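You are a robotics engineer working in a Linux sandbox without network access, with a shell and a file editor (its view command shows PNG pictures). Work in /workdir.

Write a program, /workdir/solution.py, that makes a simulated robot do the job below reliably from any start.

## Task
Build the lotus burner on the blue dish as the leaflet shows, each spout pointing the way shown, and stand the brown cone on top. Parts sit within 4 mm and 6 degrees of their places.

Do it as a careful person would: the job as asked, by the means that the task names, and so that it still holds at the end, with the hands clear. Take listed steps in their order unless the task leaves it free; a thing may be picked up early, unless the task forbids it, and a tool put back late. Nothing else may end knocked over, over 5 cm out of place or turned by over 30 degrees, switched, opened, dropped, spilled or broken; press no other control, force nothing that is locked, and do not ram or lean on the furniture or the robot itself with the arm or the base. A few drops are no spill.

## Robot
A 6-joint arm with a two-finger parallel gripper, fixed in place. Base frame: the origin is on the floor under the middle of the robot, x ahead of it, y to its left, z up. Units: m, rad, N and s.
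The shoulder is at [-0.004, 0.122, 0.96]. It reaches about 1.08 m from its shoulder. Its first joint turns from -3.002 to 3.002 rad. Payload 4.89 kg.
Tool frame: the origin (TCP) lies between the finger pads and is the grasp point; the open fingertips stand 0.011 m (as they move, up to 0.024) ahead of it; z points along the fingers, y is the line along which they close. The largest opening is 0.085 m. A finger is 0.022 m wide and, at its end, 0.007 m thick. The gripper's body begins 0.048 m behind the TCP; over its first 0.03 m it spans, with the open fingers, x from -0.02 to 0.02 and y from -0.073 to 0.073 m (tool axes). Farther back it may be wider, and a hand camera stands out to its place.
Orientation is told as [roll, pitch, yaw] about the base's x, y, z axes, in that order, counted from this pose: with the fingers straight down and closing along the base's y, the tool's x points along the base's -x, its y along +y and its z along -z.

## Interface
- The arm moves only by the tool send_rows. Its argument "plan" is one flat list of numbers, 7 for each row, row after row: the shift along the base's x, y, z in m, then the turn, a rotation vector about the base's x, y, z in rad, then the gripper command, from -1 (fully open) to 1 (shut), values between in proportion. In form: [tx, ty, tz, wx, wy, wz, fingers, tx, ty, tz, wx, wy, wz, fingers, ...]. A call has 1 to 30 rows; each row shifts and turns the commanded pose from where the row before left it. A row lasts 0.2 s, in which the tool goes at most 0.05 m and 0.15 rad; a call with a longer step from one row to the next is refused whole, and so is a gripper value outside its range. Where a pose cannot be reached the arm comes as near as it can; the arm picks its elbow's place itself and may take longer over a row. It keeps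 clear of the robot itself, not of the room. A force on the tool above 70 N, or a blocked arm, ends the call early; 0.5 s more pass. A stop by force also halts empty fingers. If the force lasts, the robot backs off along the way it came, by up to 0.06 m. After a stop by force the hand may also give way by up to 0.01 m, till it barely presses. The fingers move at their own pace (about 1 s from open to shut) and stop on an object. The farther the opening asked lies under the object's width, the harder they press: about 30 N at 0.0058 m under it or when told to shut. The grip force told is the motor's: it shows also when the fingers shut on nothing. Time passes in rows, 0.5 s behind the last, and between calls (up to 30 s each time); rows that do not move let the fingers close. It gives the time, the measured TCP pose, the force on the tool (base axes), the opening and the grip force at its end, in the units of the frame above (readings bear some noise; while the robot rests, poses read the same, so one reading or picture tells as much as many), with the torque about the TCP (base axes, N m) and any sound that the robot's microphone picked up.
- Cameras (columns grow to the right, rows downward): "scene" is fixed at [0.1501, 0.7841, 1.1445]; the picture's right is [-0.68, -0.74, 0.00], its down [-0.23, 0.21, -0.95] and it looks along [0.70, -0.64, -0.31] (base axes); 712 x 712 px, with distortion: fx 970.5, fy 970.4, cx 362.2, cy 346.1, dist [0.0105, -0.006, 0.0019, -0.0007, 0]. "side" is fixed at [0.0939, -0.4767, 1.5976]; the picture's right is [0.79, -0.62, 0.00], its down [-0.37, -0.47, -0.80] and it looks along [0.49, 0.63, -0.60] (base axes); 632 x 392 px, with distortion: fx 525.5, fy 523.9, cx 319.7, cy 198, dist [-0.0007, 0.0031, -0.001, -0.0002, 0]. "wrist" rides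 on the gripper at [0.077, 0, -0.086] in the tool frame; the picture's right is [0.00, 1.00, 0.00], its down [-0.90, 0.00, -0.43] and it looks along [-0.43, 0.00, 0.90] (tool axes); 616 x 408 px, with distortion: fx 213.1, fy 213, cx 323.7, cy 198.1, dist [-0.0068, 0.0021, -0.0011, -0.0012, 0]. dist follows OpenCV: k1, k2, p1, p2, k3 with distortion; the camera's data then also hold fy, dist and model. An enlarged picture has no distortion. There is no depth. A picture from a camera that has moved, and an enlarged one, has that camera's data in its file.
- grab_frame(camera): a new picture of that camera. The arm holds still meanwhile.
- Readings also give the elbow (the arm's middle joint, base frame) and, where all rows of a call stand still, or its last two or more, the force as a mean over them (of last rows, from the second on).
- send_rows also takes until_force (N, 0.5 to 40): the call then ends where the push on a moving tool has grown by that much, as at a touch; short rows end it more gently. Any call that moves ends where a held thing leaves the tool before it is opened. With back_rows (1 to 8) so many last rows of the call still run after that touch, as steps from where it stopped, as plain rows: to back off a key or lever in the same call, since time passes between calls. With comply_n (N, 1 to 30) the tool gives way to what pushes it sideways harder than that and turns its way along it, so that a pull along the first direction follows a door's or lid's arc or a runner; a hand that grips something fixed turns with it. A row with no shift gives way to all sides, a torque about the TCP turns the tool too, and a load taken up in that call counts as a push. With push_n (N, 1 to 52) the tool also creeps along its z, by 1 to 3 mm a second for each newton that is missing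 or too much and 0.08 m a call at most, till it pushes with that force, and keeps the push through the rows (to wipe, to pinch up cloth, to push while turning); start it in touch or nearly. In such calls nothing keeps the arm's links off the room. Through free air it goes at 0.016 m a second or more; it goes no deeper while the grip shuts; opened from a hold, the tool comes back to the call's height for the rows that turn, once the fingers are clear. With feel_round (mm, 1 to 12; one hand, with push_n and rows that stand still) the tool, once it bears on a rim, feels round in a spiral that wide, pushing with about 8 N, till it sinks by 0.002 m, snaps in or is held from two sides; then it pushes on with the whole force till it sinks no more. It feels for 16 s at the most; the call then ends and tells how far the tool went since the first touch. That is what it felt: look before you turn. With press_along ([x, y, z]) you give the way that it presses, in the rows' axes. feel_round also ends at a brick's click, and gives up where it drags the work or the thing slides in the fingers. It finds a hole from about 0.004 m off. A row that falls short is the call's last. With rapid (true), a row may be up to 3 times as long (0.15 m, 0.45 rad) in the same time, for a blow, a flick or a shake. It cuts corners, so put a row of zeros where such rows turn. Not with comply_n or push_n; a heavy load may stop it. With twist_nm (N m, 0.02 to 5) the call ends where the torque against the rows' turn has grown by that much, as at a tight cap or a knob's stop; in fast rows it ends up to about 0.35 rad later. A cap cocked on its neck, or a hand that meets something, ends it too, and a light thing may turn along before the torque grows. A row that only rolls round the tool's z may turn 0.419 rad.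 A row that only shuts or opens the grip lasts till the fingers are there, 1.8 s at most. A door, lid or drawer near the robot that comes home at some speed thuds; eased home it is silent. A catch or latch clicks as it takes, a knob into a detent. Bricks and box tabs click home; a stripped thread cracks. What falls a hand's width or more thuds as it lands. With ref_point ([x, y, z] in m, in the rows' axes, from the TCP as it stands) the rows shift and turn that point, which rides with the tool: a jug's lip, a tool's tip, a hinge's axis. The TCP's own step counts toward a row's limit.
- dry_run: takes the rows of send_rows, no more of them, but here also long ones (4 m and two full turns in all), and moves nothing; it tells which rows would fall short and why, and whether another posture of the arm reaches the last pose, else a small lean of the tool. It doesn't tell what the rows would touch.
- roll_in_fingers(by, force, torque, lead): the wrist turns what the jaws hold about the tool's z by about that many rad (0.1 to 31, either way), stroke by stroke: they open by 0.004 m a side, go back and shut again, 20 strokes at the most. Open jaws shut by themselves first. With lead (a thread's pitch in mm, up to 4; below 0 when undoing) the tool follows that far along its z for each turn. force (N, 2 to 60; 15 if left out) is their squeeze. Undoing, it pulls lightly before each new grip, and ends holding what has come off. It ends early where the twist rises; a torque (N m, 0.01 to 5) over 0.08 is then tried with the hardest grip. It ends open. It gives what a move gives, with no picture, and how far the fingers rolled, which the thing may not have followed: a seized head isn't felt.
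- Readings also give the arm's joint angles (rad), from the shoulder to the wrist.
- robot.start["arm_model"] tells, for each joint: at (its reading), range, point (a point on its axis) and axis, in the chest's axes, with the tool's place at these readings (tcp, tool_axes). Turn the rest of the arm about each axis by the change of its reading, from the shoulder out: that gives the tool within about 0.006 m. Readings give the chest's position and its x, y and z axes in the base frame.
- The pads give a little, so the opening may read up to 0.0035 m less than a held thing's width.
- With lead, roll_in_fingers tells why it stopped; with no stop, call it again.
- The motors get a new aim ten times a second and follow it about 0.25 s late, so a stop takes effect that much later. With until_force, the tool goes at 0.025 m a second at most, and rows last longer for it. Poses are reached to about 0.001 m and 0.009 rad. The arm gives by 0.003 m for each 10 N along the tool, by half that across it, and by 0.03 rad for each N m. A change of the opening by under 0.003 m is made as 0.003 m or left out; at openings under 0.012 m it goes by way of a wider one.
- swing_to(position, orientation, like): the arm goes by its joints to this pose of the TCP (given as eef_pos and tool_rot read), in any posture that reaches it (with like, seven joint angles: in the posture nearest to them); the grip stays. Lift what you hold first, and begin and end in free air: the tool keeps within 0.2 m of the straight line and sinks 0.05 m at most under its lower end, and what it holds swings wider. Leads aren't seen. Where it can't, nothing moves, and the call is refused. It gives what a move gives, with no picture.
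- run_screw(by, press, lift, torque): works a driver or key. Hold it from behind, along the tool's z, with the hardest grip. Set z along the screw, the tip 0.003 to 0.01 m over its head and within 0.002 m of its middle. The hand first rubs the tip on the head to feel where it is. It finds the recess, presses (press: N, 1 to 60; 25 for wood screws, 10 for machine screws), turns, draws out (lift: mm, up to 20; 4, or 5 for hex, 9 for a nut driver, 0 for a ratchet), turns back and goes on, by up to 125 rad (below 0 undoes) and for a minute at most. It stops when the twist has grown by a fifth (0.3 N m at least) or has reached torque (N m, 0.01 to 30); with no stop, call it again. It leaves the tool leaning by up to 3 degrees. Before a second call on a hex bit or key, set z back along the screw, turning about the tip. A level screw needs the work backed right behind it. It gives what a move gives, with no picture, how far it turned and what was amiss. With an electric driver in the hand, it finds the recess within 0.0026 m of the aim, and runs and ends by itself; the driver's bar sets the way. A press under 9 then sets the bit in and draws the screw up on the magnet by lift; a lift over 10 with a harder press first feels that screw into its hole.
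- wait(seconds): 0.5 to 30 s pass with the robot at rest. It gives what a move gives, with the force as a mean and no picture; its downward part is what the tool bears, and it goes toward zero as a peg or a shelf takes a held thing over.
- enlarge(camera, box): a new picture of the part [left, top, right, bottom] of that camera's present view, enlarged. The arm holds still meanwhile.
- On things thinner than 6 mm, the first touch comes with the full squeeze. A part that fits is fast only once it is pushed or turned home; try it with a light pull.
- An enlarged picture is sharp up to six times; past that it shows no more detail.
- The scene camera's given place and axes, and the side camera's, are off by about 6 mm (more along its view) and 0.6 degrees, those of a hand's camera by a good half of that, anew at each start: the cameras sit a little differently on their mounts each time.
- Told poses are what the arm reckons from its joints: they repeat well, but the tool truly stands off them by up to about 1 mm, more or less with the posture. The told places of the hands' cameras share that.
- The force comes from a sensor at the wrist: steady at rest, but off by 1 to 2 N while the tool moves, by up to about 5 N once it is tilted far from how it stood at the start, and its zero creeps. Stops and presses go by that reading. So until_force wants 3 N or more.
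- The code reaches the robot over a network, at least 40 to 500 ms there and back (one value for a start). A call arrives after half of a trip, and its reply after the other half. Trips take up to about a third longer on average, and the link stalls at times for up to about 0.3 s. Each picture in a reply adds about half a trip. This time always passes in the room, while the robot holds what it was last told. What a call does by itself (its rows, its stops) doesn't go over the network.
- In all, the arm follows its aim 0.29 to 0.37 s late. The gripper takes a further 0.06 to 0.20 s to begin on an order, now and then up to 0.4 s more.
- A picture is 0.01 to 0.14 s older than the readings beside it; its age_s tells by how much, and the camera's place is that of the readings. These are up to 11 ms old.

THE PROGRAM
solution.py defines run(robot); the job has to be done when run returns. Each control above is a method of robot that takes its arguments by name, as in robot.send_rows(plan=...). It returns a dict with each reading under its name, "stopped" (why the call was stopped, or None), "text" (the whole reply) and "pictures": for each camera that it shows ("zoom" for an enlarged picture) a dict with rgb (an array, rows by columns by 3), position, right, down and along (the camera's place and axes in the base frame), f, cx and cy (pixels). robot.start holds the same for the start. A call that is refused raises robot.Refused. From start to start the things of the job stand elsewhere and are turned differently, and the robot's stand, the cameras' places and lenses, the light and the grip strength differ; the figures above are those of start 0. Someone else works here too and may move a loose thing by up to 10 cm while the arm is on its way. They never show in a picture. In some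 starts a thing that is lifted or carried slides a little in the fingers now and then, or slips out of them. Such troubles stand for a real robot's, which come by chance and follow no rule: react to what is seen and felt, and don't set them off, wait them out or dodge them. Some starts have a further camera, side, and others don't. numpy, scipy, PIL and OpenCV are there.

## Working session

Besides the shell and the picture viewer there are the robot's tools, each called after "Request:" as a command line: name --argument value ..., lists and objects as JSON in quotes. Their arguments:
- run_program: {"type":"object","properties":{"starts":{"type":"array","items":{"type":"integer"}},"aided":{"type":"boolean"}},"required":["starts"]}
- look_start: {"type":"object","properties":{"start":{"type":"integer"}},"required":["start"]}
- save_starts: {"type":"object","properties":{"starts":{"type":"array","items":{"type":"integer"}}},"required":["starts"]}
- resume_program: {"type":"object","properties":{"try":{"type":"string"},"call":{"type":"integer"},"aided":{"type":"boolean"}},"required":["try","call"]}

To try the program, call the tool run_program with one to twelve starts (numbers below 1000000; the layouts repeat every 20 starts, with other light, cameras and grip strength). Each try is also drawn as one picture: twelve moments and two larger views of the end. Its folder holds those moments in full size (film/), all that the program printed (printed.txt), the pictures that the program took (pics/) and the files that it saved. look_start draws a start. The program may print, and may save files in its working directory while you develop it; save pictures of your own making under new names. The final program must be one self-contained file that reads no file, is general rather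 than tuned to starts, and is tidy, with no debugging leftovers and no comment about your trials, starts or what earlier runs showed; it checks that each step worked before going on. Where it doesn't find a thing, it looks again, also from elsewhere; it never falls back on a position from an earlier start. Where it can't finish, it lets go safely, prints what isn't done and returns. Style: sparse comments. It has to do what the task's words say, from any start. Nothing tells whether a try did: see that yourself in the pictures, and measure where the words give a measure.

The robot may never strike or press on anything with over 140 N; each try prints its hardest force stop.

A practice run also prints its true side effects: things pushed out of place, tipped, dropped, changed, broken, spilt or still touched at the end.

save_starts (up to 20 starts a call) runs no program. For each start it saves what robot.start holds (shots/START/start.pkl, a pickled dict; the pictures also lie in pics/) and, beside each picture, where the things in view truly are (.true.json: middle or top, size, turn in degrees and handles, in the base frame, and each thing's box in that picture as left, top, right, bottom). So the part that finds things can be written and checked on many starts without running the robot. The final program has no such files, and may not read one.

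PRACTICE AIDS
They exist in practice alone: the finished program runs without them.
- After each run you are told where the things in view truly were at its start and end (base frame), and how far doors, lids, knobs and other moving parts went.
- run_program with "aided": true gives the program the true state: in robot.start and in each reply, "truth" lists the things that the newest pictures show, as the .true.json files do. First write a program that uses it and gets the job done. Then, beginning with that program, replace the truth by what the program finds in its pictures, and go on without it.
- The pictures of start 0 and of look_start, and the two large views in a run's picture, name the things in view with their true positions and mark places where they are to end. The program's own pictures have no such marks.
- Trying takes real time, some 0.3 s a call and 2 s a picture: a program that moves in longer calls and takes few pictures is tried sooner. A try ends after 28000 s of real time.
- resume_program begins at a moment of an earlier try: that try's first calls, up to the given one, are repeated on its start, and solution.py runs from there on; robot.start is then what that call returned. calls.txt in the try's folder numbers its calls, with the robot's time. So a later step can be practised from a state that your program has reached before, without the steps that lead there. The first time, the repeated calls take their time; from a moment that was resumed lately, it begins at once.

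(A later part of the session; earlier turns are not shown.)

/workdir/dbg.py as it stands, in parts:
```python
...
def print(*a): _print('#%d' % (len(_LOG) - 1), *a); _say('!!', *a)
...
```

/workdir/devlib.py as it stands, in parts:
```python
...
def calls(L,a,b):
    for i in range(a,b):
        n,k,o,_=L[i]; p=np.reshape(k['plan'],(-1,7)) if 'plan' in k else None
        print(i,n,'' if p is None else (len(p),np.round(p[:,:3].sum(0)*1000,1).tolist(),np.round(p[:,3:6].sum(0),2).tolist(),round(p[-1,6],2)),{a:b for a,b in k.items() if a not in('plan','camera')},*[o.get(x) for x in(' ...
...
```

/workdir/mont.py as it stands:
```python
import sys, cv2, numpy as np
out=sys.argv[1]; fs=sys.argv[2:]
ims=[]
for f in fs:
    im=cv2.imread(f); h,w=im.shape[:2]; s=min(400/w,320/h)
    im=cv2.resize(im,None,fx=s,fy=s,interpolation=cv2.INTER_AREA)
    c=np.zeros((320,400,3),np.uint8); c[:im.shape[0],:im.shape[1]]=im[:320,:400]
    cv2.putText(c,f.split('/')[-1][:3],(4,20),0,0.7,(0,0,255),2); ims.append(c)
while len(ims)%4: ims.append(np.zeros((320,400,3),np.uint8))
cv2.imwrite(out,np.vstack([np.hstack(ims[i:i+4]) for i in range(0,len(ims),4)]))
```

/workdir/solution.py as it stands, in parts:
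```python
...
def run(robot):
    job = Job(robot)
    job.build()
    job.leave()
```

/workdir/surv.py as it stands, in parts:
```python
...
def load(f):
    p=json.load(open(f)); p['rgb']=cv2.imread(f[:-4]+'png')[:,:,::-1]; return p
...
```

```bash
cd /workdir && cp solution.py final_v3.py && python3 - <<'E'
s=open('measure.py').read(); i=s.index("T='''"); j=s.index("'''",i+5)
T='''10 768 318 -85 758 313 753 314 167 799 291 794 293 152 800 338 800 333 -91 800 338
11 726 187 -90 716 183 711 185 162 755 157 751 160 147 760 204 759 199 -95 760 204
12 705 210 -90 695 206 690 207 162 734 180 730 183 146 739 227 739 221 -95 740 227
13 756 90 -92 745 86 740 89 160 783 59 779 62 145 790 106 789 100 -98 789 106
14 655 272 -85 645 267 640 268 167 686 244 682 247 152 687 291 687 286 -91 688 292
15 656 208 -89 646 203 641 205 164 686 178 681 181 148 690 225 689 220 -95 690 225
16 685 245 -87 675 240 669 241 165 715 217 711 219 150 718 264 717 258 -92 717 264
17 720 190 -92 710 186 705 188 160 748 159 743 162 144 754 206 753 200 -98 754 207
18 785 185 -90 775 181 770 182 162 814 155 809 158 147 818 202 818 197 -96 818 202
19 795 271 -91 786 267 781 269 162 824 241 819 244 146 830 288 829 282 -97 830 288
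40 726 256 -89 716 252 711 254 164 755 227 750 230 148 759 274 759 269 -94 760 275
41 692 301 -85 682 296 677 298 167 723 273 718 276 151 724 321 724 315 -91 724 320
42 795 229 -90 785 225 780 227 163 825 199 820 202 147 829 247 829 241 -96 829 247
43 701 173 -87 691 168 686 169 165 731 144 727 147 149 734 191 734 186 -93 734 192
44 660 229 -88 650 224 645 226 165 690 200 685 202 149 693 247 692 242 -94 692 247
45 818 141 -92 808 137 803 139 161 846 110 842 113 145 853 157 852 151 -98 853 156
46 784 10 -96 774 8 770 10 157 810 -22 806 -19 141 820 24 819 19 -102 820 24
47 795 284 -85 786 279 780 280 168 827 257 822 260 151 828 304 827 299 -91 828 304
48 778 164 -95 768 161 763 163 157 804 132 800 135 142 813 178 812 172 -101 814 177
49 816 255 -90 806 251 801 253 162 845 225 841 228 146 850 272 849 267 -96 850 272'''
exec(s[:i+5]+T+s[j:])
E
python3 - <<'E'
import glob,json,subprocess
sel=[]
for s in ('615011','615012','902741','902743','615014'):
    fs=sorted(glob.glob(f'/workdir/runs/0*_start{s}/pics/*_zoom.json')); P=[json.load(open(f)) for f in fs]
    k=[i for i,p in enumerate(P) if abs(p['f']-331)<12 and 20<i<len(P)-1][0]
    sel+=[fs[k-1],fs[k+9]]
    if s=='615014': print(' '.join(f"{f.split('/')[-1][:3]}:{p['position'][2]*100:.0f}/{p['f']:.0f}" for f,p in list(zip(fs,P))[38:k+1])); sel+=fs[k-24:k-18]
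subprocess.run(['python3','/workdir/mont.py','/workdir/m1.png']+[f[:-4]+'png' for f in sel])
for d in sorted(glob.glob('/workdir/runs/029*')+glob.glob('/workdir/runs/030*')): print(d[-6:],open(d+'/calls.txt').read().count('wait'),end='; ')
E
grep -nE "open\(|pickle|truth|imwrite|imread|sleep" solution.py; awk 'length>120' solution.py | wc -l; cmp solution.py runs/030_start902749/solution.py && echo "tested file = delivered file"
```

```text
worst mm, deg [1.58486321 1.1       ]
141:95/585 151:100/1066 157:90/759 158:90/220 163:88/686 165:85/608 174:91/609 178:102/721 179:102/1456 180:102/651 183:90/651 194:89/772 200:90/722 201:90/220 206:88/651 208:85/565 213:91/577 216:102/787 217:102/1456 218:102/577 220:102/581 227:92/581 237:94/721 243:90/816 247:111/331
615010 7; 615011 8; 615012 7; 615013 7; 615014 8; 615015 7; 615016 7; 615017 7; 615018 8; 615019 7; 902740 7; 902741 7; 902742 7; 902743 7; 902744 7; 902745 7; 902746 8; 902747 8; 902748 7; 902749 7; 0
tested file = delivered file
```

View /workdir/m1.png

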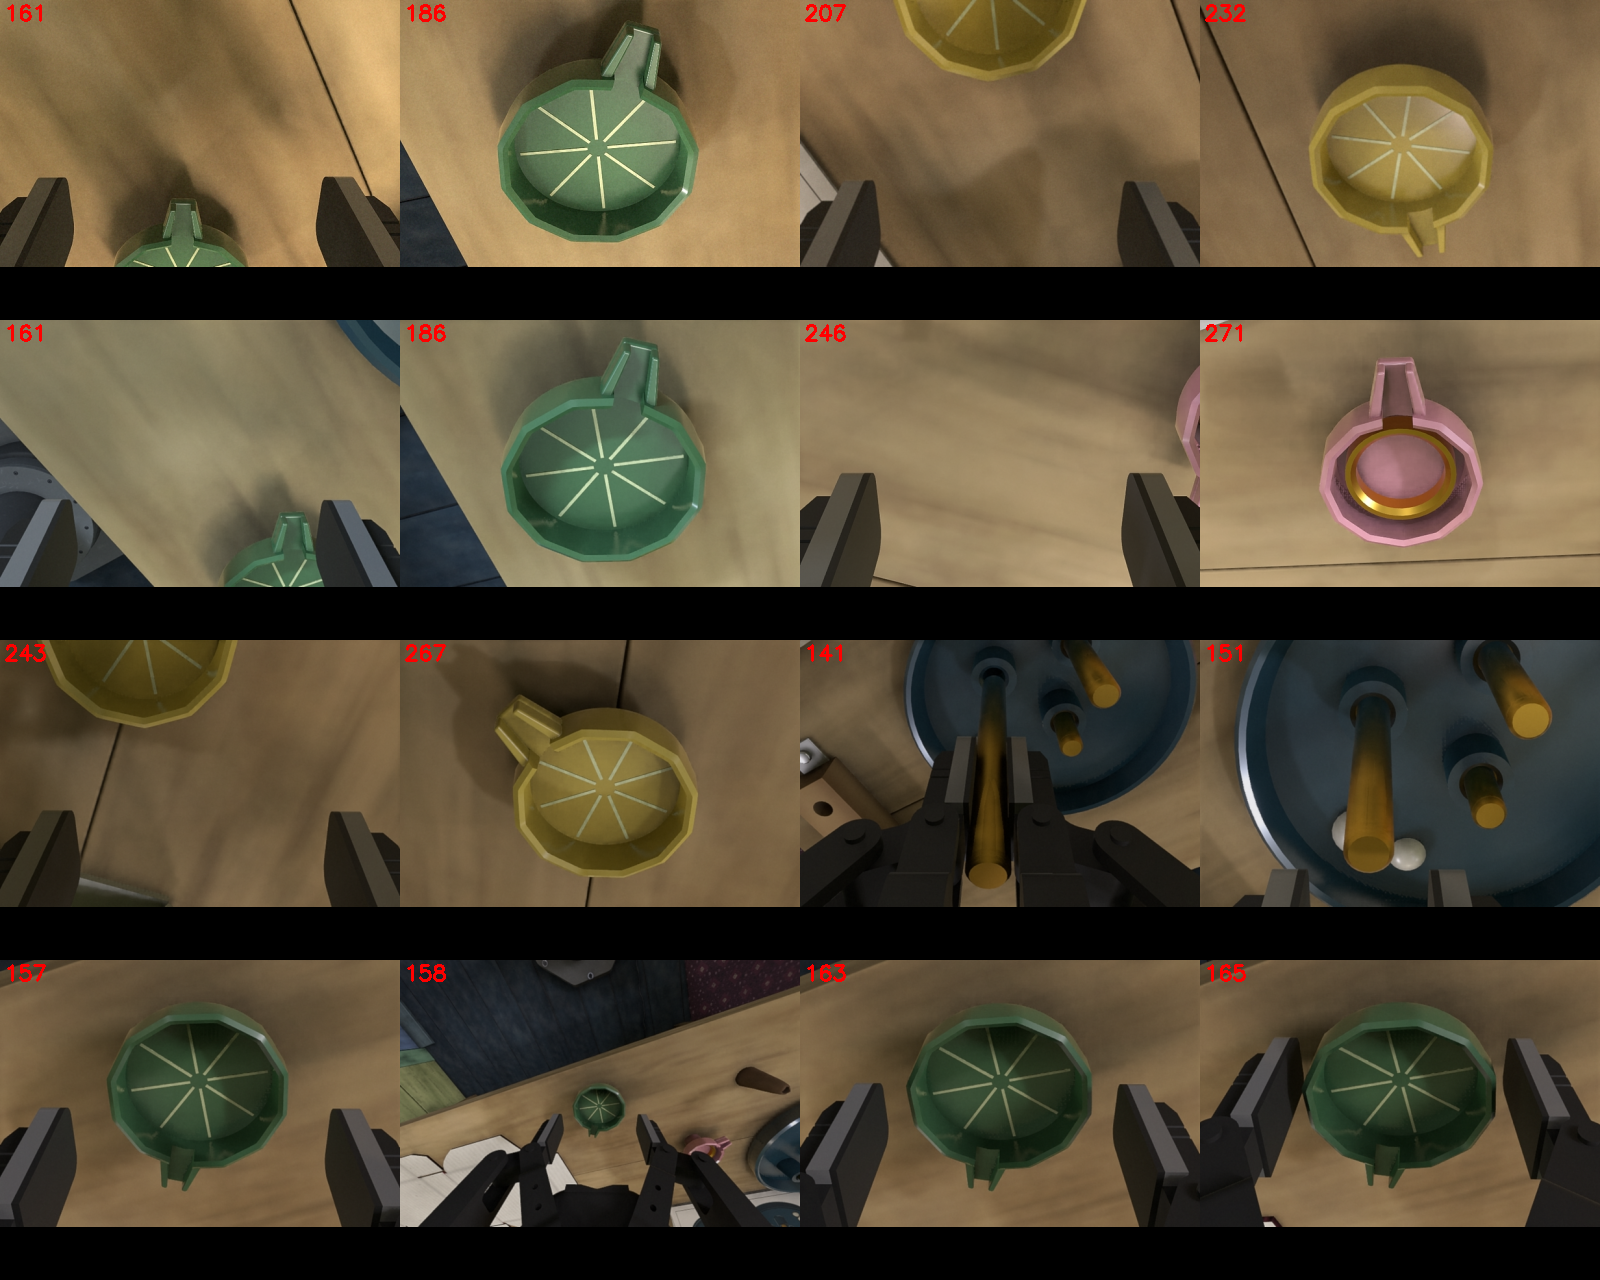

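View /workdir/runs/029_start615014/film.png

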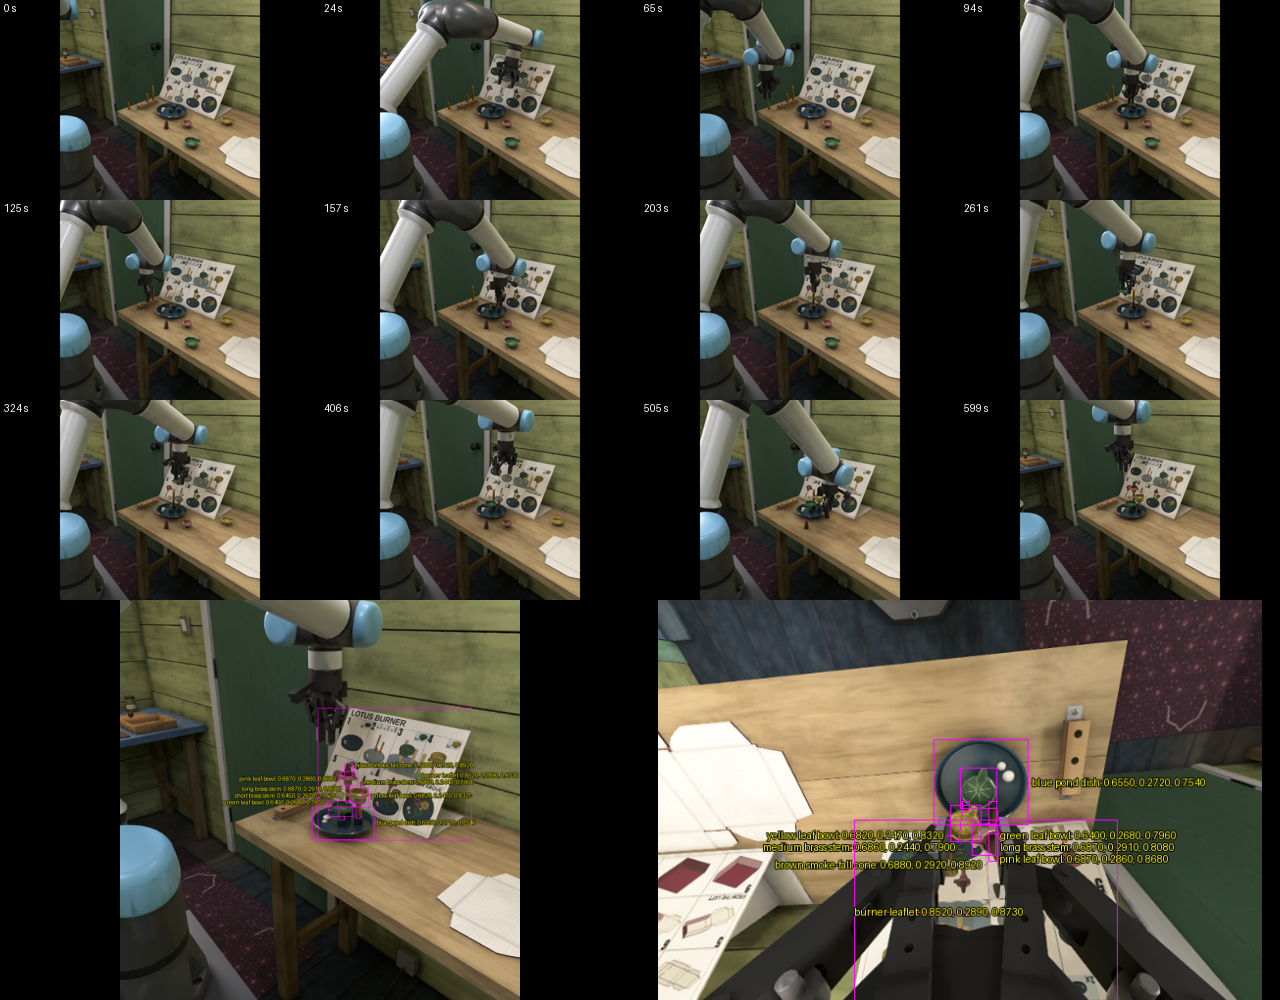

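```bash
cd /workdir && A=runs/029_start615014/pics; python3 mont.py m1.png $A/{165,174,180,194}_zoom.png; for s in 615011 615018 902746 902747; do echo -n "$s "; awk '{printf "%s", ($4=="wait"?"W":($4=="enlarge"?"e":"."))}' runs/0*_start$s/calls.txt | grep -oE "W.{0,9}W" | tr '\n' ' '; echo; done
```

```text
615011 W.W 
615018 W.W 
902746 W.W 
902747 W.W 
```

View /workdir/m1.png

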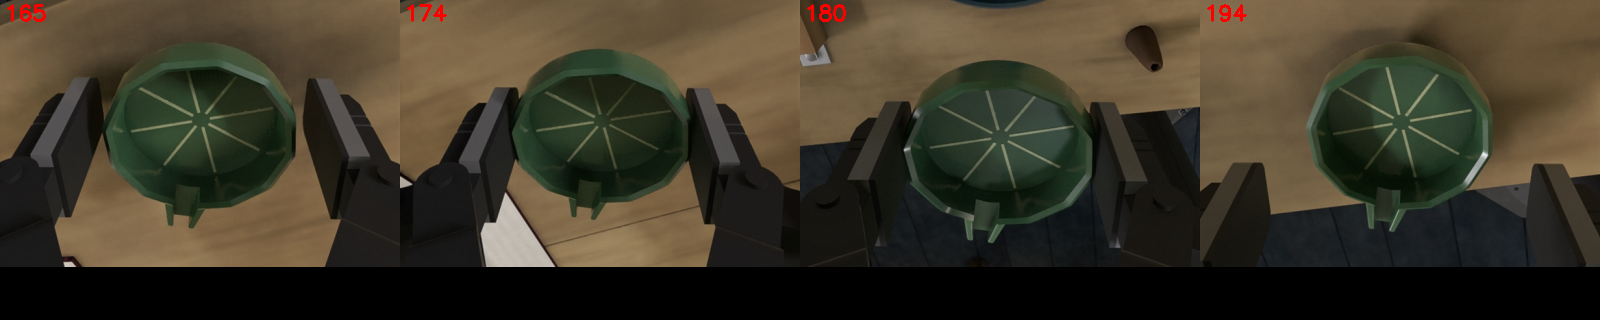

